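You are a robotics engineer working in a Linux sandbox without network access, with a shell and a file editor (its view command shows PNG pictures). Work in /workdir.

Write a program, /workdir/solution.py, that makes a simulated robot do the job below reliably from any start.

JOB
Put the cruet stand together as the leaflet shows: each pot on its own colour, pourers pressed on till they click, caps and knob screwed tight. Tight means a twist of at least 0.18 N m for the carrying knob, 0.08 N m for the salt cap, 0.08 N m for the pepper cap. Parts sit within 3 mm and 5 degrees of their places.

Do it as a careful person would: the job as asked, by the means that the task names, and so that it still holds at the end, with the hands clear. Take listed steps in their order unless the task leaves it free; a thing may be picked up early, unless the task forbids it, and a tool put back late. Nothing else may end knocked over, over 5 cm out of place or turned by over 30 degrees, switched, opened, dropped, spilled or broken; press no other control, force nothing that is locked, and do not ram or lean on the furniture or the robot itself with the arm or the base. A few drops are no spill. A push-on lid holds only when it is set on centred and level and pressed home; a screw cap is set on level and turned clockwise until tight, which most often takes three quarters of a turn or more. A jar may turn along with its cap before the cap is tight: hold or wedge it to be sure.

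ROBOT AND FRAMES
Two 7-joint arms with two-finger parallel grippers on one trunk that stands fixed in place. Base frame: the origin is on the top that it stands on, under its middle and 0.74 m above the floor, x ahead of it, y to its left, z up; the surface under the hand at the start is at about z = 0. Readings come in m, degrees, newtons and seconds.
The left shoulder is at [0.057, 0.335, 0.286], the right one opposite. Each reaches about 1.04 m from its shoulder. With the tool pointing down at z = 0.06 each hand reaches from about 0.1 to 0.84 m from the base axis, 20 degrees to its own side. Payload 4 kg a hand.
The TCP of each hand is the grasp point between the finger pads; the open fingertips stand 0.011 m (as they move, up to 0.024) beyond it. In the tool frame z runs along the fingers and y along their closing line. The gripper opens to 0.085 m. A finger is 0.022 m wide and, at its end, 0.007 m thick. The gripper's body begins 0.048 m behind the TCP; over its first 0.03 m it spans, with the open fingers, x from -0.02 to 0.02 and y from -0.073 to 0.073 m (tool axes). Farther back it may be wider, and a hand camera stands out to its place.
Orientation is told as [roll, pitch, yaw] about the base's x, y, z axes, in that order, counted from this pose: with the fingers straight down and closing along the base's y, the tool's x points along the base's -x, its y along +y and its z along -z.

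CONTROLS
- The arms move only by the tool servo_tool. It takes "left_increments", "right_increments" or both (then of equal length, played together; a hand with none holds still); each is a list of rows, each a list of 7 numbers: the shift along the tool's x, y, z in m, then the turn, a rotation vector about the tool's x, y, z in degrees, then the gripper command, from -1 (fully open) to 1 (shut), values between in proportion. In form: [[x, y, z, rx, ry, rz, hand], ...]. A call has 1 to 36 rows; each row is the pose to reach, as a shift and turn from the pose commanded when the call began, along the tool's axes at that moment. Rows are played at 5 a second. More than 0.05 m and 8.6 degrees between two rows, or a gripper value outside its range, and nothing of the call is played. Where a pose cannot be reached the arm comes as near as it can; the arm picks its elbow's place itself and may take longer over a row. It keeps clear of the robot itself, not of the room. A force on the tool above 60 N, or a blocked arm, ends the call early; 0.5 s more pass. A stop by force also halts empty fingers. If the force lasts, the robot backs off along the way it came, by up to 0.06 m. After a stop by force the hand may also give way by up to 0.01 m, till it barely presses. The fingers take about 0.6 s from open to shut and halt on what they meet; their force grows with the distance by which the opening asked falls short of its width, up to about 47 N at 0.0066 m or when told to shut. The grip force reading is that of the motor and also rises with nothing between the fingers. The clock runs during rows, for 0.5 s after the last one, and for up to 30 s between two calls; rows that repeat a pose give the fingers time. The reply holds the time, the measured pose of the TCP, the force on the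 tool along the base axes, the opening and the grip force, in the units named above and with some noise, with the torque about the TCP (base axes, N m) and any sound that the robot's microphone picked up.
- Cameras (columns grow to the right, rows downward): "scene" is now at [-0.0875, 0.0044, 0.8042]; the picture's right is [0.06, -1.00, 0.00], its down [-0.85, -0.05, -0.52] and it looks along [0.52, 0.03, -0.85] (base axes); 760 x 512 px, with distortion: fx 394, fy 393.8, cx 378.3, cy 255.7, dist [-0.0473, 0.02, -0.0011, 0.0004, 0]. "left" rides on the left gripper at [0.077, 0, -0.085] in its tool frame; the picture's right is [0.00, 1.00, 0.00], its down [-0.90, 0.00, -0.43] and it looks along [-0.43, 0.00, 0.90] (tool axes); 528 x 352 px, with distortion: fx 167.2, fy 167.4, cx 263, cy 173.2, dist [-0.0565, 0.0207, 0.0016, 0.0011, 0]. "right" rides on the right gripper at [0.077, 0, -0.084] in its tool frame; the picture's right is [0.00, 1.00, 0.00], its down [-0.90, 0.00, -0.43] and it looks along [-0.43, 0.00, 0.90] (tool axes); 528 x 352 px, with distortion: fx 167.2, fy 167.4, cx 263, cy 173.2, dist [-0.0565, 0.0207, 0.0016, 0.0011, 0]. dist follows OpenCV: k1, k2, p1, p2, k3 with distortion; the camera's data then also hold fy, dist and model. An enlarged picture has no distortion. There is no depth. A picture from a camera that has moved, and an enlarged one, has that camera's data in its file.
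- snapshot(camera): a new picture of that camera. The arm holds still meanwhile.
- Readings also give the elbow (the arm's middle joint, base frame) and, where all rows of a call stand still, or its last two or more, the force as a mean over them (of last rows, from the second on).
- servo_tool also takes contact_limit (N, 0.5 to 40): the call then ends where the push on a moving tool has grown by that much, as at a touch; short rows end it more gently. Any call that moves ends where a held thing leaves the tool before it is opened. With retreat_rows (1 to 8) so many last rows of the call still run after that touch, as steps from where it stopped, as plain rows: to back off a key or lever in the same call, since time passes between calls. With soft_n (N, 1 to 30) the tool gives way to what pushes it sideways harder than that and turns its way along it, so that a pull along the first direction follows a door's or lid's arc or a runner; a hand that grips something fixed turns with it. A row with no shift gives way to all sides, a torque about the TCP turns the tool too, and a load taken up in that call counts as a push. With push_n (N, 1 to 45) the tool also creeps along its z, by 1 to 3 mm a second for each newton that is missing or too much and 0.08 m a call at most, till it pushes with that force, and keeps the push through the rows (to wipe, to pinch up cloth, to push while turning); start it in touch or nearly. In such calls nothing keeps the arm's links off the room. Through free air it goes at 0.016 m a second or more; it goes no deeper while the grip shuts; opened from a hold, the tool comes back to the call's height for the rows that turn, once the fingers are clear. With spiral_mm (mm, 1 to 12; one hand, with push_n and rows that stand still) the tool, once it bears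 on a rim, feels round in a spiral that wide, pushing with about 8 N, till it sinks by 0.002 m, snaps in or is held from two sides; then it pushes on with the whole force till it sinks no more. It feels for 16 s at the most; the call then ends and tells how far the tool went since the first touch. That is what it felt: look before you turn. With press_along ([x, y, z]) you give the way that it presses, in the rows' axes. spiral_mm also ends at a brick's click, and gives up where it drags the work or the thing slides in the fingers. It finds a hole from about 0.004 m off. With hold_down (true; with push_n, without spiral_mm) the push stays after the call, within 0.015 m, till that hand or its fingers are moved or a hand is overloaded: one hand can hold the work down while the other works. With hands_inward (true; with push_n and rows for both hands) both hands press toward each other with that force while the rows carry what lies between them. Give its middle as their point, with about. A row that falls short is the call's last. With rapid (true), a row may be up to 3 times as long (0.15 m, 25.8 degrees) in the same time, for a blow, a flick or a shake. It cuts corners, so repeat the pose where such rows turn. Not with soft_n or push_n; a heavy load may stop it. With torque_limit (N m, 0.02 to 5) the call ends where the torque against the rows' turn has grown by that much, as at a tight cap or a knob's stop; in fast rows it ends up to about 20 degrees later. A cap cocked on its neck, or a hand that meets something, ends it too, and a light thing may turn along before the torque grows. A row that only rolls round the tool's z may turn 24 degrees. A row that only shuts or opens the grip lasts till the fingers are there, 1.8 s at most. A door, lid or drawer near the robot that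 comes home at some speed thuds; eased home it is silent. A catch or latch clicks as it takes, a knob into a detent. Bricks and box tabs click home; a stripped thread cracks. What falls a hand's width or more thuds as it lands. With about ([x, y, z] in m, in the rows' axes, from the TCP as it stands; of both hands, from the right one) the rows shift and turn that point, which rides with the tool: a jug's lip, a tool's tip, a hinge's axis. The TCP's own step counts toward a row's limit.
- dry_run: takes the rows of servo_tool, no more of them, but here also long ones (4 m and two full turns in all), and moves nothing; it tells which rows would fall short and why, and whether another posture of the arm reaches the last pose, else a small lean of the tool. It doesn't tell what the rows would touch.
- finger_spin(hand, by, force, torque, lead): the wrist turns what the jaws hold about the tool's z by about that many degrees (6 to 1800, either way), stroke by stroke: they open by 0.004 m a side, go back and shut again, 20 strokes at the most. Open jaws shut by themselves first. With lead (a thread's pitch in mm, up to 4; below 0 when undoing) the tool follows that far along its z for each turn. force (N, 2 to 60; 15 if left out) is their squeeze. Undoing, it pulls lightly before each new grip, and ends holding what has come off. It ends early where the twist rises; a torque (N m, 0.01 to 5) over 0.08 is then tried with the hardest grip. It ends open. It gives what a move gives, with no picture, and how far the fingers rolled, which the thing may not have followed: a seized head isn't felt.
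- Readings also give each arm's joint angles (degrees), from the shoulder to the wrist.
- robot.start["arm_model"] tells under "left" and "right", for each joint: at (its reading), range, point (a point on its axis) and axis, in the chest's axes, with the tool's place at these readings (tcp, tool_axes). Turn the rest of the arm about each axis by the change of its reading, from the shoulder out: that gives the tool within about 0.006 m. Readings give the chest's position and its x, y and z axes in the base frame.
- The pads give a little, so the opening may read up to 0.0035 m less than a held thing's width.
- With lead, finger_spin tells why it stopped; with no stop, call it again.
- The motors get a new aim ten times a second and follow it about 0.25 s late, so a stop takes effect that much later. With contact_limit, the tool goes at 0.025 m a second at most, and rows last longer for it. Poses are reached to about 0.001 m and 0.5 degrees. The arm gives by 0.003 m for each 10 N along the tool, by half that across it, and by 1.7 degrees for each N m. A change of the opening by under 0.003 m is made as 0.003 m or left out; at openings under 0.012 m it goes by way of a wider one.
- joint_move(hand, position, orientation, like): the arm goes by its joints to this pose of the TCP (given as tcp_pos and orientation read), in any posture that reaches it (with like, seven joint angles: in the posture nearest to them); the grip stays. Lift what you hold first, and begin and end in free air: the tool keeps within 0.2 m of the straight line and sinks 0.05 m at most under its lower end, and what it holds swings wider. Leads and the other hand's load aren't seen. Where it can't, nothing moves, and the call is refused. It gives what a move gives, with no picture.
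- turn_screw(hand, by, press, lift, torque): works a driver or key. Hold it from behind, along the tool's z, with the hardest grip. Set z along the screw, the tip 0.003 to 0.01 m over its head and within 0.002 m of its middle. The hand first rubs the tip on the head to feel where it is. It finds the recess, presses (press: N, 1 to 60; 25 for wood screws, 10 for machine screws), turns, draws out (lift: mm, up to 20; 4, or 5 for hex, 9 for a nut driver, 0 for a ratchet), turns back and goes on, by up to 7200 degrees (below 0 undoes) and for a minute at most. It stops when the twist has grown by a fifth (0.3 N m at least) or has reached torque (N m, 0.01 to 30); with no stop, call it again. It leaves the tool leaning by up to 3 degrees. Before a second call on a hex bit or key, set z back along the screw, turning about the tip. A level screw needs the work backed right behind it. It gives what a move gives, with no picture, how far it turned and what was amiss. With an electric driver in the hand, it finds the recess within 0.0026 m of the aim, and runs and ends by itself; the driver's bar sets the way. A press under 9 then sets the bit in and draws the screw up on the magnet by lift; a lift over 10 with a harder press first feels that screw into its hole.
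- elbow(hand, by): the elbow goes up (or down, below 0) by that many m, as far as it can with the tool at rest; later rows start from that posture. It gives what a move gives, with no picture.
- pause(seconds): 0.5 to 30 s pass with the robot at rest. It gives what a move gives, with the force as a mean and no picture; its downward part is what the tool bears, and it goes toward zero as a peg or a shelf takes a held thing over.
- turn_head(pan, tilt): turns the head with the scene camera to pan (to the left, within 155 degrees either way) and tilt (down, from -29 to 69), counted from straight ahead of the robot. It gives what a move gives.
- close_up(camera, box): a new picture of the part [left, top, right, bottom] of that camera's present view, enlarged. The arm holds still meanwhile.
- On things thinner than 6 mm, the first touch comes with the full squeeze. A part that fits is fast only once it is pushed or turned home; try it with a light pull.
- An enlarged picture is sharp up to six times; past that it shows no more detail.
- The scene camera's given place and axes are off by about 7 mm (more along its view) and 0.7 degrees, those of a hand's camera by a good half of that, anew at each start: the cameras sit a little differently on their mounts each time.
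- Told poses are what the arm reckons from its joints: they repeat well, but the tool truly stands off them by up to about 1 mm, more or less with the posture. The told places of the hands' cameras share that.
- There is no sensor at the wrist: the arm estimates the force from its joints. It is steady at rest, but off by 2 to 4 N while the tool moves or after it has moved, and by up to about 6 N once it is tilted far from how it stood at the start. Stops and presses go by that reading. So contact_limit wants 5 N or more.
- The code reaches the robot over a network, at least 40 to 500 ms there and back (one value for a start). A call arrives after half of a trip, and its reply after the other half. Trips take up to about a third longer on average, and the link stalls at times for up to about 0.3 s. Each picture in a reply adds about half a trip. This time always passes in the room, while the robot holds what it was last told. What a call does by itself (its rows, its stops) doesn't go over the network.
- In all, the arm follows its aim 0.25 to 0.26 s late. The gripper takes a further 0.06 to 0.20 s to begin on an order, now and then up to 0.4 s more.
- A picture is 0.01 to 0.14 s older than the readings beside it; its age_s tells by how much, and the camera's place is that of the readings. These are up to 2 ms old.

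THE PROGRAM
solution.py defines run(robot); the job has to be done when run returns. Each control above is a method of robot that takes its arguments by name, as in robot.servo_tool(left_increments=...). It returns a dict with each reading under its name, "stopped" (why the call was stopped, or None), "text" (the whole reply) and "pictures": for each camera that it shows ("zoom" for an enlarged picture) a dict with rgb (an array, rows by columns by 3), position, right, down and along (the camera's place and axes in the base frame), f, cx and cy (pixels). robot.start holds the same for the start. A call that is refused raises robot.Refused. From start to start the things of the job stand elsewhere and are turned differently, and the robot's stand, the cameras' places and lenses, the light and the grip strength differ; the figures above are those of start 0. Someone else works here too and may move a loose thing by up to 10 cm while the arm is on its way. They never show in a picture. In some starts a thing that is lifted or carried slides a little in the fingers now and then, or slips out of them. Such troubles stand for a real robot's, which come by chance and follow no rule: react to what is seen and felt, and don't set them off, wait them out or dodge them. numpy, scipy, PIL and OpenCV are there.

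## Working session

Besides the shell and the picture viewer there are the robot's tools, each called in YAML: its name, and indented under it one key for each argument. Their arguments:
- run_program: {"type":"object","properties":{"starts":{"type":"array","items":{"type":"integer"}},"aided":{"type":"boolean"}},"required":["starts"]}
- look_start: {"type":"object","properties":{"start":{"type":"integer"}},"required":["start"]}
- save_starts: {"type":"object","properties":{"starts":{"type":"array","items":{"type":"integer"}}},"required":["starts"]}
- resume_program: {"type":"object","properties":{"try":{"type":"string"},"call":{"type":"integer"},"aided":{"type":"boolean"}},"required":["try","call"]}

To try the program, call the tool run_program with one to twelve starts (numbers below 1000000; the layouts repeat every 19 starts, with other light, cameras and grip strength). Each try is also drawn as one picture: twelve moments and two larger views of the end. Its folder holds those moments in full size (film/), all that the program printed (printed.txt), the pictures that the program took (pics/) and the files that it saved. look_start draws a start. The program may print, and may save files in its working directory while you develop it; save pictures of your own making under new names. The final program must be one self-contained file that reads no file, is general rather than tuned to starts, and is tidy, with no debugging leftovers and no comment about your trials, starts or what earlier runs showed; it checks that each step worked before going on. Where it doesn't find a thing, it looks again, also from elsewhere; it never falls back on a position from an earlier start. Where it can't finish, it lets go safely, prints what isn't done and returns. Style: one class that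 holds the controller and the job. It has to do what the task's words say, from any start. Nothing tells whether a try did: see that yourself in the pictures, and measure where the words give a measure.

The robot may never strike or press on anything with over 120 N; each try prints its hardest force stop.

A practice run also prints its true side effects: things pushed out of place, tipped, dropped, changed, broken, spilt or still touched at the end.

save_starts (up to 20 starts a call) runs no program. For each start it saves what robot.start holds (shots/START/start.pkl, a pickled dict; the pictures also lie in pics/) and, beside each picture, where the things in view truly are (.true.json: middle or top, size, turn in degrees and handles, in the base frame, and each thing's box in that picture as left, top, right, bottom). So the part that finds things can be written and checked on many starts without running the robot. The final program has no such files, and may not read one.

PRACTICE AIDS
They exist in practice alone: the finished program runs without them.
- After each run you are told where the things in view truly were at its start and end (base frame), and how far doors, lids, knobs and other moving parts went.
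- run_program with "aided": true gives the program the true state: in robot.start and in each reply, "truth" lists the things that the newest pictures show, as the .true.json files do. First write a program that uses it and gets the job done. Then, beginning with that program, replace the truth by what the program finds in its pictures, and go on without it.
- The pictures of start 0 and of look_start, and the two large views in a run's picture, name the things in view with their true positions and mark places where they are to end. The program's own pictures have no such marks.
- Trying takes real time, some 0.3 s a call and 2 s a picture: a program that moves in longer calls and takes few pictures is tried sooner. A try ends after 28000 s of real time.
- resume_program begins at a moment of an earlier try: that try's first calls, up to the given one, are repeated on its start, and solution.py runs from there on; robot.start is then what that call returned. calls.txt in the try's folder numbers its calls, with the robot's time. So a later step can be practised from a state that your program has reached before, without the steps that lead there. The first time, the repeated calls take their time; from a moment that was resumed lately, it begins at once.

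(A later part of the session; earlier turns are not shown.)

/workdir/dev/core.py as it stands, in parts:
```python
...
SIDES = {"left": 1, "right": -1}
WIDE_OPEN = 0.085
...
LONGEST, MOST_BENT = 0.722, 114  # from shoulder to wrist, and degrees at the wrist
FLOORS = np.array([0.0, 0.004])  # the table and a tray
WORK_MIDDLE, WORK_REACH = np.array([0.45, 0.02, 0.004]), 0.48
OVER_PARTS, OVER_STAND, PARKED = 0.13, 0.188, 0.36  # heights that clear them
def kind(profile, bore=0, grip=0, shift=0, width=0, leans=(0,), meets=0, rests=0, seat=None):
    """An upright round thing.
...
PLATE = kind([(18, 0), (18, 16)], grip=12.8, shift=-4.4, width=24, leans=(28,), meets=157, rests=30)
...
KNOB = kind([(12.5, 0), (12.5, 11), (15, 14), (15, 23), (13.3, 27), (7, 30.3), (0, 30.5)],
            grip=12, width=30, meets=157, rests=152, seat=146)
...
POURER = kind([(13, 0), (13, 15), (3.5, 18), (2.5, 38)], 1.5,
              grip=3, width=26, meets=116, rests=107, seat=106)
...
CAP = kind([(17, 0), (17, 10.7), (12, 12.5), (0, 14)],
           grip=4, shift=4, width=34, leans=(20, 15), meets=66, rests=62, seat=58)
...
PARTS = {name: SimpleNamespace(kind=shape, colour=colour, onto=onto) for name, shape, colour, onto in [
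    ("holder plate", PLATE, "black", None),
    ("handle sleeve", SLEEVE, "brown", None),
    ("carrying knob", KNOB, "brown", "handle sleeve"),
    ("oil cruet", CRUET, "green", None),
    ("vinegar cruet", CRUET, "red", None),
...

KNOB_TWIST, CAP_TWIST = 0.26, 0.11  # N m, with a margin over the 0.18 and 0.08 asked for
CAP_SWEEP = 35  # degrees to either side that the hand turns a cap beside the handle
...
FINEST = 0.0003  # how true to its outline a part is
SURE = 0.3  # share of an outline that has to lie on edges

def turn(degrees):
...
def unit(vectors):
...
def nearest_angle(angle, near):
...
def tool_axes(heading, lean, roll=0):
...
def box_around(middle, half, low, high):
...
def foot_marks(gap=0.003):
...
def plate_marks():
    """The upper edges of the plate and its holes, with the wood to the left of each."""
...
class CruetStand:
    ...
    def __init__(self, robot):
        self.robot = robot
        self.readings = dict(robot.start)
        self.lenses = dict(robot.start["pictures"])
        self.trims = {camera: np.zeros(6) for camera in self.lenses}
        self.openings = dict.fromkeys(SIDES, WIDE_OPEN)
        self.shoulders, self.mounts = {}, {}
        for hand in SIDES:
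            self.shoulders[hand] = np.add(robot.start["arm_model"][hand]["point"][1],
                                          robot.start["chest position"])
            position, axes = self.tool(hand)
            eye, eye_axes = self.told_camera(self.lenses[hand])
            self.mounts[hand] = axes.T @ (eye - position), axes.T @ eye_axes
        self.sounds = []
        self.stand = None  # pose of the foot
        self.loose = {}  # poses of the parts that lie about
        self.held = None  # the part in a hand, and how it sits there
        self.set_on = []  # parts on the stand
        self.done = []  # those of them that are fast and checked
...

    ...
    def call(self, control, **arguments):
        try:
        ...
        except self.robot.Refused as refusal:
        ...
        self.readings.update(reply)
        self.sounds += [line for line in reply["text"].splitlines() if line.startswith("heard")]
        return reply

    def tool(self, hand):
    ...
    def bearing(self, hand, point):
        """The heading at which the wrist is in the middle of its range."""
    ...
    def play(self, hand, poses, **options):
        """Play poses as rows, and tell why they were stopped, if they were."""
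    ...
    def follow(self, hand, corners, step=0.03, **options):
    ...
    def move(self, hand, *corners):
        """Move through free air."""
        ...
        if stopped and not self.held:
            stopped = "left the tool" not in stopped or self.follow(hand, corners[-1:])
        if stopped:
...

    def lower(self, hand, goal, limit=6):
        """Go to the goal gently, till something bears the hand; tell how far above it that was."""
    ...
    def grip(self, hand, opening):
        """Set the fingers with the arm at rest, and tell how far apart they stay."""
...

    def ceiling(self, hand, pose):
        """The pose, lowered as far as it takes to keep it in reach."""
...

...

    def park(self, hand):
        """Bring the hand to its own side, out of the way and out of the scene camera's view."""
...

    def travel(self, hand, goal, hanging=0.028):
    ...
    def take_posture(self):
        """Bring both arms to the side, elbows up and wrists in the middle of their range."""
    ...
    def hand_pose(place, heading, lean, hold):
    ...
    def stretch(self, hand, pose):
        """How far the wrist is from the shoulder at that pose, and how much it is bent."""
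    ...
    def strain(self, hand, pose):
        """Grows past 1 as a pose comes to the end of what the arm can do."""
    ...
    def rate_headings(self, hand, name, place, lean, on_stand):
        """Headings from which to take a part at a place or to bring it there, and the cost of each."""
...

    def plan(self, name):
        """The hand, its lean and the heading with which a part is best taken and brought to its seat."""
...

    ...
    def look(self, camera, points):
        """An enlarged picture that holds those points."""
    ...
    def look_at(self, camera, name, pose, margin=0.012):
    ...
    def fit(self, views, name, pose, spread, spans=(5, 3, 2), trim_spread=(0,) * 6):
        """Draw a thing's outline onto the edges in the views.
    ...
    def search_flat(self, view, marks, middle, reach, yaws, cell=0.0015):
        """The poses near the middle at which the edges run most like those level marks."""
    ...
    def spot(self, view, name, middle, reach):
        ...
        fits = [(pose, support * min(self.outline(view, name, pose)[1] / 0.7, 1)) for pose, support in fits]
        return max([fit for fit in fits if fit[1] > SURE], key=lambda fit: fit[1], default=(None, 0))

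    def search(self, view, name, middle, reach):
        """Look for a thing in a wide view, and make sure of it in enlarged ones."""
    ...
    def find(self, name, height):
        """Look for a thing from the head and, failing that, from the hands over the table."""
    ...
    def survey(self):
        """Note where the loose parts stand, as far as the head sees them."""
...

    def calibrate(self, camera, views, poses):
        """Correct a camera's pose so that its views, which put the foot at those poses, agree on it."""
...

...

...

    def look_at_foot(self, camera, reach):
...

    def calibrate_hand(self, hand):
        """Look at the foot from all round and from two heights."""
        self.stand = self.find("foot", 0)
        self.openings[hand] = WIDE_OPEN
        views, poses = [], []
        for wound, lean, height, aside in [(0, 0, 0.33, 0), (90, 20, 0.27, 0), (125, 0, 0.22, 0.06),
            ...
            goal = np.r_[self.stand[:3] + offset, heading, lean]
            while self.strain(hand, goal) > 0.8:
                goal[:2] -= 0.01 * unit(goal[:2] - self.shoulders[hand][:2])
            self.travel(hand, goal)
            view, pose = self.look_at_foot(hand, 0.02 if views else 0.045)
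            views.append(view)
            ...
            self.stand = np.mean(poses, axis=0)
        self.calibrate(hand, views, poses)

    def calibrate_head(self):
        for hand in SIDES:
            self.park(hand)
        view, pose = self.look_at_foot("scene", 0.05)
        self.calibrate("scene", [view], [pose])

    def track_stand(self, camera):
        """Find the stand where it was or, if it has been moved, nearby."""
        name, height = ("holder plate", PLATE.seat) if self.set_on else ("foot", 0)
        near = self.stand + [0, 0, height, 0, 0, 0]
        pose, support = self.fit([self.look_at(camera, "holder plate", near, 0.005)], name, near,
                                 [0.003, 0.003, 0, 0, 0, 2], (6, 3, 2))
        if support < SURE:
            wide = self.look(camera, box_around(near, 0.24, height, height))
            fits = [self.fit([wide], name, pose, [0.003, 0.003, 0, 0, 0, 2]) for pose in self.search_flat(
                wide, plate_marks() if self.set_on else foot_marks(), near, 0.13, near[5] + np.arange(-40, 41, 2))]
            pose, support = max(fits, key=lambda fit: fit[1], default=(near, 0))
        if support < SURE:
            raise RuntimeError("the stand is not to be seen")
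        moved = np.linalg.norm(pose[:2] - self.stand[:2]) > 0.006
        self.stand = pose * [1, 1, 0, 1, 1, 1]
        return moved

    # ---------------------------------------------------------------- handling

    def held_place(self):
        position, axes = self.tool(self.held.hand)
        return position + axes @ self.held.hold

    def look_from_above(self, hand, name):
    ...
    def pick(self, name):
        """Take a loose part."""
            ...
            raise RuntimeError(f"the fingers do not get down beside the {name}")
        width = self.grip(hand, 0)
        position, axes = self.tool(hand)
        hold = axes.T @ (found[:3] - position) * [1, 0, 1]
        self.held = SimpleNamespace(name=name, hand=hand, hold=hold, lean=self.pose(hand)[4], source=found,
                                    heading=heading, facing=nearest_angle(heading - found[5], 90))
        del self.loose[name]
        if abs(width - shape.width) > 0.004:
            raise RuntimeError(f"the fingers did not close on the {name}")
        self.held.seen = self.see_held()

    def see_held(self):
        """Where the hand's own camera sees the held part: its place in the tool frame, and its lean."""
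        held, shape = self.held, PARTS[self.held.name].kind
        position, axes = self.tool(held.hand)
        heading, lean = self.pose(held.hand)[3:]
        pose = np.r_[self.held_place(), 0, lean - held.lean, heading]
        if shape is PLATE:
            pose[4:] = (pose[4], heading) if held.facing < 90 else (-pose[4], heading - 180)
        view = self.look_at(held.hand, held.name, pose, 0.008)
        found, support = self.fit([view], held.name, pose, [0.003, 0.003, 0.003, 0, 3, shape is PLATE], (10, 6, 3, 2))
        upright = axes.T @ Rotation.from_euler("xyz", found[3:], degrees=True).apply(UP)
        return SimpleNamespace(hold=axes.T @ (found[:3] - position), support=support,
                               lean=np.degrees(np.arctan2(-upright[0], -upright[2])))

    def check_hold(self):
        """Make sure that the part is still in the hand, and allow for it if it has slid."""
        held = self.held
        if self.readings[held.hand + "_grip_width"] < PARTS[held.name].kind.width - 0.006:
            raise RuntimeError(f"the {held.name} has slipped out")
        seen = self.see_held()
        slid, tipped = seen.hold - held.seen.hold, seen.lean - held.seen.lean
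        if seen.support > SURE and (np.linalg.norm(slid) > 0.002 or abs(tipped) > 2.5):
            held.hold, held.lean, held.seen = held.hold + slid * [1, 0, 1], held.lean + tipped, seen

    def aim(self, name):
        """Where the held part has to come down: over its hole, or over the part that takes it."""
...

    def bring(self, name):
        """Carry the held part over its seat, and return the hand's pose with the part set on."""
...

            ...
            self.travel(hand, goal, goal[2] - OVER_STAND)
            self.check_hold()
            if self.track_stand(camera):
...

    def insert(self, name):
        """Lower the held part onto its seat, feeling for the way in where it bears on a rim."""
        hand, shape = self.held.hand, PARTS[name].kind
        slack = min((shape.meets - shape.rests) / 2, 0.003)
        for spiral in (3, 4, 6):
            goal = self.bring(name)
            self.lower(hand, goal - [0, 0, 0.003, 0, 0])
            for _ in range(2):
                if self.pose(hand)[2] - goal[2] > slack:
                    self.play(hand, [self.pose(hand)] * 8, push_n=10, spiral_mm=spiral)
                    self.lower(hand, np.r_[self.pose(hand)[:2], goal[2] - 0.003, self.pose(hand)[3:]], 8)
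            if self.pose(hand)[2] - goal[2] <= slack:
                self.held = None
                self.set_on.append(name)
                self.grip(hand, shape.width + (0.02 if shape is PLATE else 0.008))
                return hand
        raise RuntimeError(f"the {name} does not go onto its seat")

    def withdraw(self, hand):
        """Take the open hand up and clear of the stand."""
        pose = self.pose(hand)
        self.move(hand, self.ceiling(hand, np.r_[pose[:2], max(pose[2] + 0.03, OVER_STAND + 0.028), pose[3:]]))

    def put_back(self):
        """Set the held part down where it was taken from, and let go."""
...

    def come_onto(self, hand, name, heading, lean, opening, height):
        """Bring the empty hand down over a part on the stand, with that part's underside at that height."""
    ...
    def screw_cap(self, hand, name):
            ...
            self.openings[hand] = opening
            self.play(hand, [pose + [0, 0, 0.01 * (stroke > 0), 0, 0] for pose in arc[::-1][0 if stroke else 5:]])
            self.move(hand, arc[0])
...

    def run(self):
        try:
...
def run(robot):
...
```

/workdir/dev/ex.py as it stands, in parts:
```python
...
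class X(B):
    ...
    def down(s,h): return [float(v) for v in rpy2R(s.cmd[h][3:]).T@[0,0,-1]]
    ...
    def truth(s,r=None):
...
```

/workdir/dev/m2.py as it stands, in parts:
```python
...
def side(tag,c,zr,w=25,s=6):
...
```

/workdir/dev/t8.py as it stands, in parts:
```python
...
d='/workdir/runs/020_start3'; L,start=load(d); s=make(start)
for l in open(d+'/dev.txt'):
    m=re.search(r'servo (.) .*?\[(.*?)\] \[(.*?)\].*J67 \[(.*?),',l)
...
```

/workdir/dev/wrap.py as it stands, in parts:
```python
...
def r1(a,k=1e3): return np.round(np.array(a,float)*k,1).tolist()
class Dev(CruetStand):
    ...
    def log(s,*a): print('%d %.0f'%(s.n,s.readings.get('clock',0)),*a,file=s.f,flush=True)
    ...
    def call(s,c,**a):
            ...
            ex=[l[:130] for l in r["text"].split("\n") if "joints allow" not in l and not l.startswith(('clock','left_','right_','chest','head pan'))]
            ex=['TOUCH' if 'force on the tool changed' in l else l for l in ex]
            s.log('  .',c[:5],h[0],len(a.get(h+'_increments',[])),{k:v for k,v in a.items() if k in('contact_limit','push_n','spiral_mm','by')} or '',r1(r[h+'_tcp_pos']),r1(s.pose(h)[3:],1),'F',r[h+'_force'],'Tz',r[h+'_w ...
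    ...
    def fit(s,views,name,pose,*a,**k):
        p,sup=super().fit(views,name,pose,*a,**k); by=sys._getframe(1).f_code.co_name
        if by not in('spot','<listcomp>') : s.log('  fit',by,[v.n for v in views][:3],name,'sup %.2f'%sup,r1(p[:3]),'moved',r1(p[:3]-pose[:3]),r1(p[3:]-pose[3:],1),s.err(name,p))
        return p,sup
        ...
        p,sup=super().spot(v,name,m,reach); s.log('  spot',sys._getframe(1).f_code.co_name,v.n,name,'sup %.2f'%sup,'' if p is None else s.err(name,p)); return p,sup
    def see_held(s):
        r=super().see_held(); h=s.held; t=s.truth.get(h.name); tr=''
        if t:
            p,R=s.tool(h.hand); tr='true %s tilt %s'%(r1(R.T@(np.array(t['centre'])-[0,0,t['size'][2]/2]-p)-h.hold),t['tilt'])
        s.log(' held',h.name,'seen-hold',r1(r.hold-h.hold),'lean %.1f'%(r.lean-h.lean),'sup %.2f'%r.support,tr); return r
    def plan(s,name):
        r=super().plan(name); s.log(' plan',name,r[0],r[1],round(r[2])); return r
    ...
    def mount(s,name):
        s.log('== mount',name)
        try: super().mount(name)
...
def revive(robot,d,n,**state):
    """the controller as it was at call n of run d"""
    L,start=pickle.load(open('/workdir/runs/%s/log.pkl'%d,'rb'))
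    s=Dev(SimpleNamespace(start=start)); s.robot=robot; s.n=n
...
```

View /tmp/b.png

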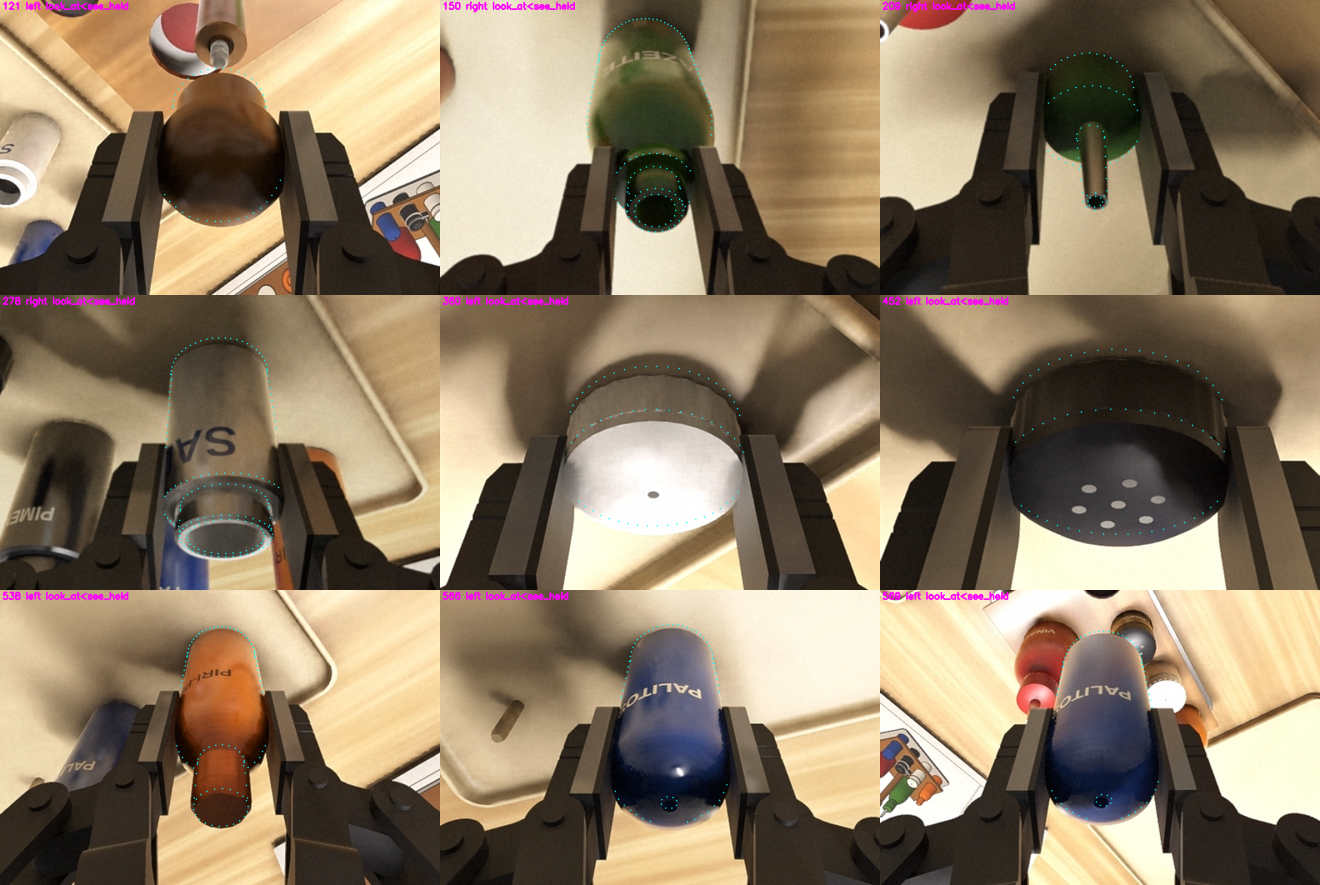

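```bash
cd /workdir/dev && cat > ed.py <<'E'
class Ed:
    def __init__(s,p='/workdir/dev/core.py'): s.p=p; s.s=open(p).read()
    def rep(s,a,b,new):
        assert s.s.count(a)==1,(s.s.count(a),a)
        i=s.s.index(a); j=s.s.index(b,i+1); s.s=s.s[:i]+new+s.s[j:]
    def sub(s,a,b):
        assert s.s.count(a)==1,(s.s.count(a),a); s.s=s.s.replace(a,b)
    def save(s): compile(s.s,s.p,'exec'); open(s.p,'w').write(s.s)
E
python3 - <<'E'
from ed import Ed
e=Ed()
e.rep("    def ceiling(self","    def park(self",'''    def reaches(self, hand, pose):
        span, bent = self.stretch(hand, pose)
        return span < LONGEST + 0.005 and bent < MOST_BENT

    def within_reach(self, hand, pose, lowest):
        """The pose, lowered and then drawn in as far as it takes to reach it."""
        pose = pose.copy()
        for _ in range(150):
            if self.reaches(hand, pose):
                return pose
            if pose[2] - 0.003 > lowest:
                pose[2] -= 0.003
            else:
                pose[:2] -= 0.003 * unit(pose[:2] - self.shoulders[hand][:2])
        raise RuntimeError(f"the {hand} hand does not reach there")

    def aloft(self, hand, pose, hanging):
        """The pose, brought within reach at a height where what hangs under the TCP clears everything."""
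        low = self.within_reach(hand, pose, OVER_PARTS + hanging)
        if self.stand is None or np.linalg.norm(low[:2] - self.stand[:2]) > 0.14:
            return low
        return self.within_reach(hand, pose, OVER_STAND + hanging)

    def cross(self, hand, goal, hanging):
        """Go up, across and down."""
        start = self.pose(hand)
        across = np.linspace(start, goal, int(np.linalg.norm(goal[:2] - start[:2]) / 0.028) + 2)
        across[:, 2] = max(start[2], goal[2], OVER_STAND + hanging)
        across = [self.aloft(hand, pose, hanging) for pose in across]
        rise = self.within_reach(hand, np.r_[start[:2], across[0][2], start[3:]], start[2])
        self.move(hand, rise, *across, self.within_reach(hand, goal, min(goal[2], across[-1][2])))

''')
e.sub('''            while self.strain(hand, goal) > 0.8:
                goal[:2] -= 0.01 * unit(goal[:2] - self.shoulders[hand][:2])
            self.travel(hand, goal)
''','''            self.travel(hand, self.within_reach(hand, goal, goal[2]))
''')
e.sub('''        self.stand = self.find("foot", 0)
        self.openings[hand] = WIDE_OPEN
''','''        self.stand = before = self.find("foot", 0)
        self.openings[hand] = WIDE_OPEN
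''')
e.rep('''        self.calibrate(hand, views, poses)
''',"    # ---------------------------------------------------------------- handling",'''        self.calibrate(hand, views, poses)
        self.park(hand)
        view, pose = self.look_at_foot("scene", 0.05)
        if np.linalg.norm(pose[:2] - before[:2]) > 0.004:
            raise RuntimeError("the foot has been moved")
        self.calibrate("scene", [view], [pose])

    def track_stand(self, camera):
        """Find the stand where it was or nearby, and tell whether it has been moved."""
        name, height = ("holder plate", PLATE.seat) if self.set_on else ("foot", 0)
        old, lift = self.stand, np.array([0, 0, height, 0, 0, 0])

        def match(view, pose, spans):
            self.stand = pose - lift
            return self.fit([view], name, pose, [0.004, 0.004, 0, 0, 0, 3], spans)

        view = self.look_at(camera, "holder plate", old + lift, 0.01)
        fits = [match(view, old + lift, (6, 3, 2))]
        if fits[0][1] < 0.6:
            fits.append(match(view, fits[0][0], (24, 16, 10, 6, 3, 2)))
        if max(support for _, support in fits) < 0.5:
            view = self.look(camera, box_around(old, 0.24, height, height))
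            fits += [match(view, pose, (6, 3, 2)) for pose in self.search_flat(
                view, plate_marks() if self.set_on else foot_marks(), old + lift, 0.13, old[5] + np.arange(-40, 41, 2))]
        pose, support = max(fits, key=lambda fit: fit[1])
        self.stand = pose - lift if support > FOUND else old
        if support <= FOUND:
            raise RuntimeError("the stand is not to be seen")
        return np.linalg.norm(pose[:2] - old[:2]) > 0.006

''')
e.sub('''    def calibrate_hand(self, hand):
        """Look at the foot from all round and from two heights."""''','''    def calibrate_with(self, hand):
        """Look at the foot from all round and from two heights, then from the head."""''')
e.sub('''SURE = 0.3  # share of an outline that has to lie on edges''','''SURE, FOUND = 0.3, 0.42  # share of an outline that has to lie on edges: where expected, and elsewhere''')
e.sub('''        return max([fit for fit in fits if fit[1] > SURE], key''','''        return max([fit for fit in fits if fit[1] > FOUND], key''')
e.rep("    def see_held(self)","    def aim(self",'''    def see_held(self):
        """Make sure that the part is in the hand, and allow for it if it has slid there.

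        The camera's first sight of it is the mark that later ones are measured against.
        """
        held, shape = self.held, PARTS[self.held.name].kind
        if abs(self.readings[held.hand + "_grip_width"] - shape.width) > 0.006:
            raise RuntimeError(f"the {held.name} is not in the fingers")
        position, axes = self.tool(held.hand)
        heading, lean = self.pose(held.hand)[3:]
        back = -1 if shape is PLATE and held.facing > 90 else 1
        pose = np.r_[position + axes @ (held.hold + held.bias[:3]), 0,
                     back * (lean - held.lean - held.bias[3]), heading + 90 * (1 - back)]
        view = self.look_at(held.hand, held.name, pose, 0.012)
        spread = np.array([0.003, 0.003, 0.003, 0, 4, shape is PLATE])
        _, unchanged = self.fit([view], held.name, pose, spread / 200, (3, 2))
        found, support = self.fit([view], held.name, pose, spread, (20, 12, 6, 3, 2) if held.seen else (8, 4, 2))
        change = np.r_[axes.T @ (found[:3] - pose[:3]), back * (pose[4] - found[4])]
        if not held.seen:
            held.bias, held.seen = change, True
        elif support > max(SURE, unchanged + 0.2):
            held.hold, held.lean = held.hold + change[:3] * [1, 0, 1], held.lean + change[3]
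        return change, unchanged, support

''')
e.sub('''heading=heading, facing=nearest_angle(heading - found[5], 90))
        del self.loose[name]
        if abs(width - shape.width) > 0.004:
            raise RuntimeError(f"the fingers did not close on the {name}")
        self.held.seen = self.see_held()
''','''heading=heading, facing=nearest_angle(heading - found[5], 90),
                                    seen=False, bias=np.zeros(4))
        del self.loose[name]
        self.see_held()
''')
e.sub("        width = self.grip(hand, 0)\n","        self.grip(hand, 0)\n")
e.s=e.s.replace("self.check_hold()","self.see_held()")
e.rep("    def insert(self","    def put_back",'''    def insert(self, name):
        """Lower the held part onto its seat, feeling for the way in where it bears on a rim."""
        hand, shape = self.held.hand, PARTS[name].kind
        slack = min((shape.meets - shape.rests) / 2, 0.008)
        for spiral in (3, 4, 6):
            goal = self.bring(name)
            self.lower(hand, goal - [0, 0, slack + 0.001, 0, 0])
            if self.pose(hand)[2] - goal[2] > slack:
                self.play(hand, [self.pose(hand)] * 8, push_n=10, spiral_mm=spiral)
                self.lower(hand, np.r_[self.pose(hand)[:2], goal[2] - slack - 0.001, goal[3:]], 8)
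            if self.pose(hand)[2] - goal[2] <= slack:
                self.held = None
                self.set_on.append(name)
                self.grip(hand, shape.width + (0.02 if shape is PLATE else 0.008))
                return hand
        raise RuntimeError(f"the {name} does not go onto its seat")

    def withdraw(self, hand):
        """Take the open hand up and clear of the stand."""
        pose = self.pose(hand)
        raised = np.r_[pose[:2], max(pose[2] + 0.03, OVER_STAND + 0.028), pose[3:]]
        self.move(hand, self.within_reach(hand, raised, pose[2]))

''')
e.rep("    def come_onto(self","    def run(self)",'''    def come_onto(self, name, opening, height, sweep=0):
        """Bring an empty hand down to a part on the stand, as if to hold it with its underside at that height.

        The hand is left room to turn by so many degrees to either side.
        """
        shape, options, steps = PARTS[name].kind, [], 2 * sweep // 5 + 1
        for hand in SIDES:
            for lean in shape.leans:
                headings, cost = self.rate_headings(hand, name, self.seat(name), lean, True)
                cost = np.convolve(cost, np.ones(steps) / steps, "valid") + 0.2 * (self.pose(hand)[2] > 0.3)
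                options.append((cost.min(), hand, lean, headings[cost.argmin() + steps // 2]))
        _, hand, lean, heading = min(options)

        def over(level):
            return self.hand_pose(np.r_[self.seat(name)[:2], level], heading, lean, self.hold(shape, lean))

        self.openings[hand] = opening
        self.travel(hand, over(OVER_STAND + 0.005))
        if self.track_stand(hand):
            raise RuntimeError("the stand has been moved")
        self.move(hand, over(OVER_STAND))
        if self.lower(hand, over(height)) > 0.003:
            raise RuntimeError(f"the fingers do not get down to the {name}")
        return hand, heading, lean

    def twist(self, hand, name):
        """The torque on the tool about a part's axis."""
        lever = self.tool(hand)[0] - self.seat(name)[:3]
        return self.readings[hand + "_wrist_torque"][2] + np.cross(lever, self.readings[hand + "_force"])[2]

    def screw_knob(self, name):
        """Spin the knob down its thread, then measure a last twist by the step in the torque on letting go."""
        opening = KNOB.width + 0.01
        hand, _, _ = self.come_onto(name, opening, KNOB.rests - 0.002)
        for _ in range(5):
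            reply = self.call("finger_spin", hand=hand, by=720, force=20, torque=KNOB_TWIST, lead=1.0)
            if "rose to the torque" in reply["text"]:
                break
        for roll in (1.5, 2, 2.5, 3, 4, 6):
            self.grip(hand, 0)
            self.call("servo_tool", **{hand + "_increments": [[0, 0, 0, 0, 0, roll, 1]]})
            loaded = self.twist(hand, name)
            self.grip(hand, opening)
            if loaded - self.twist(hand, name) >= KNOB_TWIST:
                return hand
        raise RuntimeError(f"the {name} does not get tight")

    def press_pourer(self, name):
        """Press on the pourer's shoulder, with the fingertips on both sides of its spout, till it clicks."""
        hand, _, _ = self.come_onto(name, 0.012, POURER.rests + 0.02)
        self.lower(hand, self.pose(hand) - [0, 0, 0.012, 0, 0])
        self.clicked = False
        for push in (20, 30, 40, 45, 45):
            if not self.clicked:
                self.play(hand, [self.pose(hand)] * 8, push_n=push)
        self.follow(hand, [self.pose(hand) + [0, 0, 0.03, 0, 0]])
        if not self.clicked:
            raise RuntimeError(f"the {name} does not click")
        return hand

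    def screw_cap(self, name):
        """Turn the cap in short strokes, pressing the shaker onto the foot so that it cannot spin freely.

        The twist that a stroke has reached is at least what ebbs from the wrist's torque right after it.
        """
        opening = CAP.width + 0.006
        hand, middle, lean = self.come_onto(name, CAP.width + 0.01, CAP.rests - 0.002, CAP_SWEEP)
        place, hold, push, seated = self.seat(name), self.hold(CAP, lean), 0, 0
        for stroke in range(20):
            place[2] = max(CAP.rests - 0.002 - 0.0004 * stroke, CAP.seat - 0.0005)
            arc = [self.hand_pose(place, middle + angle, lean, hold)
                   for angle in np.linspace(CAP_SWEEP, -CAP_SWEEP, 11)]
            self.openings[hand] = opening
            self.play(hand, [pose + [0, 0, GIVE * push, 0, 0] for pose in arc[0 if stroke == 0 and 0 else None:][::-1][0 if stroke else 5:]])
            self.move(hand, arc[0])
            self.grip(hand, 0)
            push = min(20 + 8 * seated, 44)
            self.play(hand, [self.pose(hand)] * 3 + arc[1:], push_n=push)
            twist = self.twist(hand, name)
            self.call("pause", seconds=1)
            twist -= self.twist(hand, name)
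            self.grip(hand, opening)
            if seated and twist >= CAP_TWIST:
                self.follow(hand, [self.pose(hand) + [0, 0, 0.02 + GIVE * push, 0, 0]])
                return hand
            seated += twist > 0.05 or stroke > 11
        raise RuntimeError(f"the {name} does not get tight")

    # --------------------------------------------------------------------- job

    def confirm(self, hand, name, height):
        """Withdraw the hand, and see that a part stands on its spot at that height."""
        self.withdraw(hand)
        for wound in (None, 0, -80, 80):
            if wound is not None:
                heading = self.bearing(hand, self.stand) + wound
                self.travel(hand, np.r_[self.seat(name)[:2] - 0.03 * turn(heading)[:2, 0], 0.23, heading, 0])
            self.track_stand(hand)
            seat = self.seat(name) + [0, 0, height - PARTS[name].kind.seat, 0, 0, 0]
            pose, support = self.fit([self.look_at(hand, name, seat)], name, seat, [0.002, 0.002, 0, 0, 0, 0])
            if support > SURE and np.linalg.norm(pose[:2] - seat[:2]) < 0.003:
                return
        self.set_on.remove(name)
        raise RuntimeError(f"the {name} is not seen on its seat")

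    def mount(self, name):
        """Bring a part to its seat, unless it is there, and make it fast."""
        shape = PARTS[name].kind
        if name not in self.set_on:
            self.pick(name)
            hand = self.insert(name)
            if shape is PLATE:
                pose = self.pose(hand)
                self.move(hand, pose - np.r_[tool_axes(*pose[3:])[:, 2] * 0.05, 0, 0])
            self.confirm(hand, name, shape.rests)
        for fastened, fasten in ((KNOB, self.screw_knob), (POURER, self.press_pourer), (CAP, self.screw_cap)):
            if shape is fastened:
                self.confirm(fasten(name), name, shape.seat)

    def let_go(self):
        if self.held:
            self.put_back()
        for hand in SIDES:
            if self.pose(hand)[2] < OVER_STAND:
                self.grip(hand, max(self.openings[hand], self.readings[hand + "_grip_width"] + 0.004))
                self.withdraw(hand)

    def persist(self, step, *arguments):
        """Do a step, and begin it anew, with empty hands, where it goes wrong."""
        for tries_left in range(5, -1, -1):
            try:
                self.let_go()
                return step(*arguments)
            except RuntimeError as trouble:
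                if not tries_left:
                    raise
                print(f"{trouble}: trying again")

    def assemble(self):
        self.take_posture()
        self.call("turn_head", pan=0, tilt=60)
        self.lenses["scene"] = self.call("snapshot", camera="scene")["pictures"]["scene"]
        for hand in SIDES:
            self.persist(self.calibrate_with, hand)
        self.survey()
        for name in PARTS:
            self.bad_headings.clear()
            self.persist(self.mount, name)
            self.done.append(name)
            print(f"{name}: in place")

''')
e.sub("arc[0 if stroke == 0 and 0 else None:][::-1]","arc[::-1]")
e.sub('''        self.sounds += [line for line in reply["text"].splitlines() if line.startswith("heard")]
''','''        self.clicked |= any(line.startswith("heard") and ("snap" in line or "click" in line)
                            for line in reply["text"].splitlines())
''')
e.sub("        self.sounds = []\n","        self.clicked = False\n")
e.sub("KNOB_TWIST, CAP_TWIST = 0.26, 0.11","KNOB_TWIST, CAP_TWIST = 0.27, 0.13")
e.sub("FLOORS = np","GIVE = 0.00055  # how far the arm sinks, for each newton, when a push is over\nFLOORS = np")
e.save()
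e=Ed('wrap.py')
e.rep("    def see_held(s)","    def plan",'''    def see_held(s):
        h=s.held; old=h.hold.copy(); first=not h.seen; c,un,sup=super().see_held(); t=s.truth.get(h.name); tr=''
        if t:
            p,R=s.tool(h.hand); tr='true %s tilt %s'%(r1(R.T@(np.array(t['centre'])-[0,0,t['size'][2]/2]-p)-old),t['tilt'])
        s.log(' held',h.name,'first' if first else 'SLID' if (old!=h.hold).any() else 'same','change',r1(c[:3]),'lean %.1f'%c[3],'sup %.2f %.2f'%(un,sup),tr)
''')
e.sub("if by not in('spot','<listcomp>') :","if by not in('spot','<listcomp>','see_held') :")
e.save()
E
cat > sum.py <<'E'
"""sum.py run [-v]: condensed log; without -v only what is unusual"""
import sys,glob,re,numpy as np
V='-v' in sys.argv
for d in sorted(glob.glob('/workdir/runs/'+sys.argv[1]+'*'),key=lambda d:int(d.split('start')[-1])):
    out=[]; last=None; tw=[]; cur=['calib']; parts=[cur]
    for l in open(d+'/dev.txt'):
        w=l.split()
        if len(w)<3: continue
        if '== mount' in l: cur=['%s@%s'%(w[4][:4]+' '+w[5][:4],w[0])]; parts.append(cur); last=None
        elif w[2]=='plan':
            p='%s%s/%s'%(w[-3][0],w[-2],w[-1])
            if last!=p and V: cur.append(p)
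            last=p
        elif w[2]=='fit' and w[3]!='calibrate':
            m=re.search(r'sup (\S+).*err \[(.*?), (.*?)\]',l); k={'pick':'p','match':'t','aim':'a','confirm':'c'}.get(w[3],w[3])
            if m:
                err=np.hypot(float(m[2]),float(m[3]))
                if V or float(m[1])<{'t':.55,'a':.2}.get(k,.35) or err>2.6: cur.append('%s%s(%.1f)@%s'%(k,m[1][1:],err,w[0]))
        elif w[2]=='held':
            m=re.search(r'(\w+) change (\[.*?\]) lean (\S+) sup (\S+) (\S+)(?: true (\[.*?\]) tilt (\S+))?',l); v=eval(m[2]); t=eval(m[6] or '[0,0,0]')
            if V or m[1]=='SLID' or np.linalg.norm(t)>2.8 or float(m[7] or 0)>2: cur.append('%s@%s[%.0f,%.0f/%.0f]%s>%s T[%.0f,%.0f/%s]'%(m[1],w[0],v[0],v[2],float(m[3]),m[4][1:],m[5][1:],t[0],t[2],m[7]))
        elif w[2]=='twist': cur.append('%.0f'%(float(w[3])*100)) if V or abs(float(w[3]))>.045 else cur.append('.')
        elif w[2]=='!!': cur.append('!!'+' '.join(w[3:] if w[3]=='crash' else w[6:])+'@'+w[0])
        elif w[2]=='.':
            if 'spiral' in l: cur.append('SPIRAL@'+w[0])
            if 'heard' in l and (V or 'snap' not in l): cur.append(re.search(r"heard: ([^']*)",l)[1][:20].upper()+'@'+w[0])
            if 'left the tool' in l and (V or not re.search(r' w 0.01[0-3]',l)): cur.append('LEFT@'+w[0])
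            if 'force on the tool' in l and 'TOUCH' not in l: cur.append('FORCE@'+w[0])
    print('##',d.split('/')[-1],('\n' if V else '; ').join(re.sub(r'(\. )+\.?',lambda m:'(%d) '%m[0].count('.'),' '.join(p)) for p in parts if len(p)>1))
E
cat > ../solution.py <<'E'
import sys
sys.path.insert(0,'/workdir/dev')
from wrap import run
E
```

```text
(no output)
```

run_program:
  starts: [1,2,4,6,7,9]
  aided: true

```text
start 1: the program ran to its end; ended at 1474 s after 642 calls; force stops 0; side effects: none; picture: runs/024_start1/film.png
truly, at the start (base frame, m): cruet stand foot middle [0.511, 0.071, 0.079], turned 104.0 degrees; holder plate middle [0.434, -0.198, 0.012], turned 88.0 degrees; handle sleeve middle [0.4, 0.4, 0.054], turned 90.0 degrees; oil cruet middle [0.548, -0.263, 0.059], turned 88.0 degrees; vinegar cruet middle [0.551, -0.139, 0.059], turned 88.0 degrees; salt shaker middle [0.47, 0.26, 0.034], turned 90.0 degrees; pepper shaker middle [0.507, 0.312, 0.034], turned -171.0 degrees; piri-piri bottle middle [0.4, 0.26, 0.047], turned 90.0 degrees; toothpick pot middle [0.4, 0.33, 0.041], turned 90.0 degrees; carrying knob middle [0.47, 0.4, 0.019], turned 90.0 degrees; oil pourer middle [0.609, -0.231, 0.023], turned 88.0 degrees; vinegar pourer middle [0.61, -0.175, 0.023], turned 88.0 degrees; salt cap middle [0.573, 0.282, 0.011], turned 134.0 degrees; pepper cap middle [0.54, 0.37, 0.011], turned -108.0 degrees; cruet stand leaflet middle [0.188, 0.047, 0.133], turned 81.0 degrees; shaker tray middle [0.505, 0.33, 0.013], turned 90.0 degrees
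truly, at the end (base frame, m): cruet stand foot middle [0.512, 0.071, 0.079], turned 104.0 degrees; holder plate middle [0.512, 0.071, 0.038], turned 105.0 degrees; handle sleeve middle [0.511, 0.071, 0.096], turned 37.0 degrees; oil cruet middle [0.492, 0.02, 0.061], turned 136.0 degrees; vinegar cruet middle [0.469, 0.108, 0.061], turned 49.0 degrees; salt shaker middle [0.554, 0.054, 0.036], turned -63.0 degrees; pepper shaker middle [0.54, 0.107, 0.036], turned 147.0 degrees; piri-piri bottle middle [0.567, 0.003, 0.049], turned 74.0 degrees; toothpick pot middle [0.526, 0.156, 0.043], turned 170.0 degrees; carrying knob middle [0.512, 0.071, 0.161], turned 26.0 degrees; oil pourer middle [0.492, 0.02, 0.125], turned 82.0 degrees; vinegar pourer middle [0.469, 0.108, 0.125], turned 149.0 degrees; salt cap middle [0.554, 0.054, 0.065], turned 32.0 degrees; pepper cap middle [0.54, 0.107, 0.065], turned -157.0 degrees; shaker tray middle [0.505, 0.33, 0.013], turned 90.0 degrees; cruet tray middle [0.502, -0.2, 0.006], turned 88.0 degrees
['the vinegar pourer is not where it was: trying again', 'the cruet stand is complete']

start 2: the program ran to its end; ended at 1489 s after 659 calls; force stops 0; side effects: none; picture: runs/024_start2/film.png
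truly, at the start (base frame, m): cruet stand foot middle [0.507, -0.02, 0.079], turned 90.0 degrees; holder plate middle [0.437, -0.29, 0.012], turned 90.0 degrees; handle sleeve middle [0.392, 0.306, 0.054], turned 92.0 degrees; oil cruet middle [0.553, -0.352, 0.059], turned 90.0 degrees; vinegar cruet middle [0.553, -0.228, 0.059], turned 90.0 degrees; salt shaker middle [0.466, 0.167, 0.034], turned 92.0 degrees; pepper shaker middle [0.464, 0.237, 0.034], turned 92.0 degrees; piri-piri bottle middle [0.396, 0.166, 0.047], turned 92.0 degrees; toothpick pot middle [0.394, 0.236, 0.041], turned 92.0 degrees; carrying knob middle [0.525, 0.324, 0.019], turned -67.0 degrees; oil pourer middle [0.613, -0.318, 0.023], turned 90.0 degrees; vinegar pourer middle [0.613, -0.262, 0.023], turned 90.0 degrees; salt cap middle [0.541, 0.17, 0.011], turned 92.0 degrees; pepper cap middle [0.539, 0.239, 0.011], turned 92.0 degrees; shaker tray middle [0.499, 0.238, 0.013], turned 92.0 degrees; cruet stand leaflet middle [0.189, 0.0, 0.133], turned 81.0 degrees
truly, at the end (base frame, m): cruet stand foot middle [0.504, -0.022, 0.079], turned 89.0 degrees; holder plate middle [0.504, -0.021, 0.038], turned 89.0 degrees; handle sleeve middle [0.504, -0.022, 0.096], turned 57.0 degrees; oil cruet middle [0.472, -0.066, 0.061], turned 137.0 degrees; vinegar cruet middle [0.474, 0.025, 0.061], turned 179.0 degrees; salt shaker middle [0.541, -0.048, 0.036], turned -65.0 degrees; pepper shaker middle [0.542, 0.006, 0.036], turned 48.0 degrees; piri-piri bottle middle [0.538, -0.101, 0.049], turned 61.0 degrees; toothpick pot middle [0.542, 0.057, 0.043], turned 168.0 degrees; carrying knob middle [0.504, -0.022, 0.161], turned -112.0 degrees; oil pourer middle [0.472, -0.066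, 0.125], turned 138.0 degrees; vinegar pourer middle [0.474, 0.025, 0.125], turned 176.0 degrees; salt cap middle [0.541, -0.048, 0.065], turned -20.0 degrees; pepper cap middle [0.542, 0.006, 0.065], turned 47.0 degrees; cruet tray middle [0.505, -0.29, 0.006], turned 90.0 degrees; shaker tray middle [0.499, 0.238, 0.013], turned 92.0 degrees
['the oil pourer is not where it was: trying again', 'the cruet stand is complete']

start 4: the program ran to its end; ended at 332 s after 90 calls; force stops 0; side effects: none; picture: runs/024_start4/film.png
truly, at the start (base frame, m): cruet stand foot middle [0.48, 0.07, 0.079], turned 90.0 degrees; holder plate middle [0.437, -0.19, 0.012], turned 90.0 degrees; handle sleeve middle [0.4, 0.4, 0.054], turned 90.0 degrees; oil cruet middle [0.553, -0.252, 0.059], turned 90.0 degrees; vinegar cruet middle [0.553, -0.128, 0.059], turned 90.0 degrees; salt shaker middle [0.47, 0.26, 0.034], turned 90.0 degrees; pepper shaker middle [0.457, 0.341, 0.034], turned -155.0 degrees; piri-piri bottle middle [0.4, 0.26, 0.047], turned 90.0 degrees; toothpick pot middle [0.4, 0.33, 0.041], turned 90.0 degrees; carrying knob middle [0.533, 0.416, 0.019], turned 115.0 degrees; oil pourer middle [0.613, -0.218, 0.023], turned 90.0 degrees; vinegar pourer middle [0.613, -0.162, 0.023], turned 90.0 degrees; salt cap middle [0.581, 0.197, 0.007], turned -96.0 degrees; pepper cap middle [0.525, 0.324, 0.011], turned 86.0 degrees; cruet tray middle [0.505, -0.19, 0.006], turned 90.0 degrees; shaker tray middle [0.505, 0.33, 0.013], turned 90.0 degrees
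truly, at the end (base frame, m): cruet stand foot middle [0.48, 0.07, 0.079], turned 90.0 degrees; holder plate middle [0.437, -0.19, 0.012], turned 90.0 degrees; handle sleeve middle [0.4, 0.4, 0.054], turned 90.0 degrees; oil cruet middle [0.553, -0.252, 0.059], turned 90.0 degrees; vinegar cruet middle [0.553, -0.128, 0.059], turned 90.0 degrees; salt shaker middle [0.47, 0.26, 0.034], turned 90.0 degrees; pepper shaker middle [0.457, 0.341, 0.034], turned -155.0 degrees; piri-piri bottle middle [0.4, 0.26, 0.047], turned 90.0 degrees; toothpick pot middle [0.4, 0.33, 0.041], turned 90.0 degrees; carrying knob middle [0.533, 0.416, 0.019], turned 115.0 degrees; oil pourer middle [0.613, -0.218, 0.023], turned 90.0 degrees; vinegar pourer middle [0.613, -0.162, 0.023], turned 90.0 degrees; salt cap middle [0.581, 0.197, 0.007], turned -96.0 degrees; pepper cap middle [0.525, 0.324, 0.011], turned 86.0 degrees; shaker tray middle [0.505, 0.33, 0.013], turned 90.0 degrees; cruet tray middle [0.505, -0.19, 0.006], turned 90.0 degrees
['the foot is not where it was: trying again', 'the foot is not where it was: trying again', 'the foot is not where it was: trying again', 'the foot is not where it was: trying again', 'the foot is not where it was: trying again', 'giving up: the foot is not where it was', 'not done: holder plate, handle sleeve, carrying knob, oil cruet, vinegar cruet, oil pourer, vinegar pourer, salt shaker, pepper shaker, salt cap, pepper cap, piri-piri bottle, toothpick pot']

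start 6: the program ran to its end; ended at 181 s after 36 calls; force stops 0; side effects: none; picture: runs/024_start6/film.png
truly, at the start (base frame, m): cruet stand foot middle [0.48, 0.029, 0.079], turned 98.0 degrees; holder plate middle [0.437, -0.24, 0.012], turned 90.0 degrees; handle sleeve middle [0.4, 0.35, 0.054], turned 90.0 degrees; oil cruet middle [0.553, -0.302, 0.059], turned 90.0 degrees; vinegar cruet middle [0.553, -0.178, 0.059], turned 90.0 degrees; salt shaker middle [0.47, 0.21, 0.034], turned 90.0 degrees; pepper shaker middle [0.46, 0.282, 0.034], turned 144.0 degrees; piri-piri bottle middle [0.4, 0.21, 0.047], turned 90.0 degrees; toothpick pot middle [0.4, 0.28, 0.041], turned 90.0 degrees; carrying knob middle [0.475, 0.361, 0.019], turned 123.0 degrees; oil pourer middle [0.613, -0.268, 0.023], turned 90.0 degrees; vinegar pourer middle [0.613, -0.212, 0.023], turned 90.0 degrees; salt cap middle [0.546, 0.226, 0.011], turned 128.0 degrees; pepper cap middle [0.545, 0.28, 0.011], turned 90.0 degrees; cruet tray middle [0.505, -0.24, 0.006], turned 90.0 degrees; cruet stand leaflet middle [0.195, -0.003, 0.133], turned 85.0 degrees
truly, at the end (base frame, m): cruet stand foot middle [0.48, 0.029, 0.079], turned 98.0 degrees; holder plate middle [0.437, -0.24, 0.012], turned 90.0 degrees; handle sleeve middle [0.4, 0.35, 0.054], turned 90.0 degrees; oil cruet middle [0.553, -0.302, 0.059], turned 90.0 degrees; vinegar cruet middle [0.553, -0.178, 0.059], turned 90.0 degrees; salt shaker middle [0.47, 0.21, 0.034], turned 90.0 degrees; pepper shaker middle [0.46, 0.282, 0.034], turned 144.0 degrees; piri-piri bottle middle [0.4, 0.21, 0.047], turned 90.0 degrees; toothpick pot middle [0.4, 0.28, 0.041], turned 90.0 degrees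; carrying knob middle [0.475, 0.361, 0.019], turned 123.0 degrees; oil pourer middle [0.613, -0.268, 0.023], turned 90.0 degrees; vinegar pourer middle [0.613, -0.212, 0.023], turned 90.0 degrees; salt cap middle [0.546, 0.226, 0.011], turned 128.0 degrees; pepper cap middle [0.545, 0.28, 0.011], turned 90.0 degrees; shaker tray middle [0.505, 0.28, 0.013], turned 90.0 degrees; cruet tray middle [0.505, -0.24, 0.006], turned 90.0 degrees
['the foot is not where it was: trying again', 'the foot is not where it was: trying again', 'the foot is not where it was: trying again', 'the foot is not where it was: trying again', 'the foot is not where it was: trying again', 'giving up: the foot is not where it was', 'not done: holder plate, handle sleeve, carrying knob, oil cruet, vinegar cruet, oil pourer, vinegar pourer, salt shaker, pepper shaker, salt cap, pepper cap, piri-piri bottle, toothpick pot']

start 7: the program ran to its end; ended at 1464 s after 636 calls; force stops 0; side effects: none; picture: runs/024_start7/film.png
truly, at the start (base frame, m): cruet stand foot middle [0.5, -0.03, 0.079], turned 82.0 degrees; holder plate middle [0.437, -0.29, 0.012], turned 90.0 degrees; handle sleeve middle [0.4, 0.3, 0.054], turned 90.0 degrees; oil cruet middle [0.553, -0.352, 0.059], turned 90.0 degrees; vinegar cruet middle [0.553, -0.228, 0.059], turned 90.0 degrees; salt shaker middle [0.47, 0.16, 0.034], turned 90.0 degrees; pepper shaker middle [0.472, 0.277, 0.034], turned 1.0 degrees; piri-piri bottle middle [0.4, 0.16, 0.047], turned 90.0 degrees; toothpick pot middle [0.4, 0.23, 0.041], turned 90.0 degrees; carrying knob middle [0.528, 0.289, 0.019], turned 47.0 degrees; oil pourer middle [0.613, -0.318, 0.023], turned 90.0 degrees; vinegar pourer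 middle [0.613, -0.262, 0.023], turned 90.0 degrees; salt cap middle [0.545, 0.16, 0.011], turned 90.0 degrees; pepper cap middle [0.545, 0.23, 0.011], turned 90.0 degrees; cruet stand leaflet middle [0.2, -0.004, 0.133], turned 101.0 degrees; cruet tray middle [0.505, -0.29, 0.006], turned 90.0 degrees
truly, at the end (base frame, m): cruet stand foot middle [0.499, -0.03, 0.079], turned 82.0 degrees; holder plate middle [0.5, -0.029, 0.038], turned 81.0 degrees; handle sleeve middle [0.499, -0.03, 0.096], turned 73.0 degrees; oil cruet middle [0.462, -0.071, 0.061], turned 131.0 degrees; vinegar cruet middle [0.476, 0.022, 0.061], turned 174.0 degrees; salt shaker middle [0.532, -0.061, 0.036], turned -98.0 degrees; pepper shaker middle [0.54, -0.007, 0.036], turned 20.0 degrees; piri-piri bottle middle [0.524, -0.113, 0.049], turned 57.0 degrees; toothpick pot middle [0.547, 0.044, 0.043], turned 162.0 degrees; carrying knob middle [0.499, -0.03, 0.161], turned -56.0 degrees; oil pourer middle [0.462, -0.071, 0.125], turned 85.0 degrees; vinegar pourer middle [0.476, 0.022, 0.125], turned 169.0 degrees; salt cap middle [0.532, -0.061, 0.065], turned -54.0 degrees; pepper cap middle [0.54, -0.007, 0.066], turned -121.0 degrees; cruet tray middle [0.505, -0.29, 0.006], turned 90.0 degrees; shaker tray middle [0.505, 0.229, 0.013], turned 90.0 degrees
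['the carrying knob is not where it was: trying again', 'the cruet stand is complete']

start 9: the program ran to its end; ended at 1377 s after 640 calls; force stops 0; side effects: none; picture: runs/024_start9/film.png
truly, at the start (base frame, m): cruet stand foot middle [0.518, -0.025, 0.079], turned 101.0 degrees; holder plate middle [0.437, -0.29, 0.012], turned 90.0 degrees; handle sleeve middle [0.4, 0.3, 0.054], turned 90.0 degrees; oil cruet middle [0.553, -0.352, 0.059], turned 90.0 degrees; vinegar cruet middle [0.553, -0.228, 0.059], turned 90.0 degrees; salt shaker middle [0.47, 0.16, 0.034], turned 90.0 degrees; pepper shaker middle [0.47, 0.23, 0.034], turned 90.0 degrees; piri-piri bottle middle [0.4, 0.16, 0.047], turned 90.0 degrees; toothpick pot middle [0.4, 0.23, 0.041], turned 90.0 degrees; carrying knob middle [0.47, 0.3, 0.019], turned 90.0 degrees; oil pourer middle [0.613, -0.318, 0.023], turned 90.0 degrees; vinegar pourer middle [0.613, -0.262, 0.023], turned 90.0 degrees; salt cap middle [0.545, 0.16, 0.011], turned 90.0 degrees; pepper cap middle [0.55, 0.253, 0.011], turned 142.0 degrees; shaker tray middle [0.505, 0.23, 0.013], turned 90.0 degrees; cruet stand leaflet middle [0.166, -0.002, 0.133], turned 89.0 degrees
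truly, at the end (base frame, m): cruet stand foot middle [0.519, -0.025, 0.079], turned 101.0 degrees; holder plate middle [0.519, -0.025, 0.038], turned 101.0 degrees; handle sleeve middle [0.519, -0.025, 0.096], turned 77.0 degrees; oil cruet middle [0.497, -0.076, 0.061], turned 142.0 degrees; vinegar cruet middle [0.479, 0.016, 0.061], turned 59.0 degrees; salt shaker middle [0.56, -0.043, 0.036], turned -69.0 degrees; pepper shaker middle [0.55, 0.009, 0.036], turned 122.0 degrees; piri-piri bottle middle [0.57, -0.095, 0.049], turned -20.0 degrees; toothpick pot middle [0.539, 0.059, 0.043], turned 177.0 degrees; carrying knob middle [0.519, -0.025, 0.161], turned 90.0 degrees; oil pourer middle [0.497, -0.076, 0.125], turned 91.0 degrees; vinegar pourer middle [0.479, 0.016, 0.125], turned 65.0 degrees; salt cap middle [0.56, -0.043, 0.065], turned -35.0 degrees; pepper cap middle [0.55, 0.009, 0.065], turned 171.0 degrees; cruet tray middle [0.505, -0.29, 0.006], turned 90.0 degrees; shaker tray middle [0.505, 0.23, 0.013], turned 90.0 degrees
['the cruet stand is complete']
```

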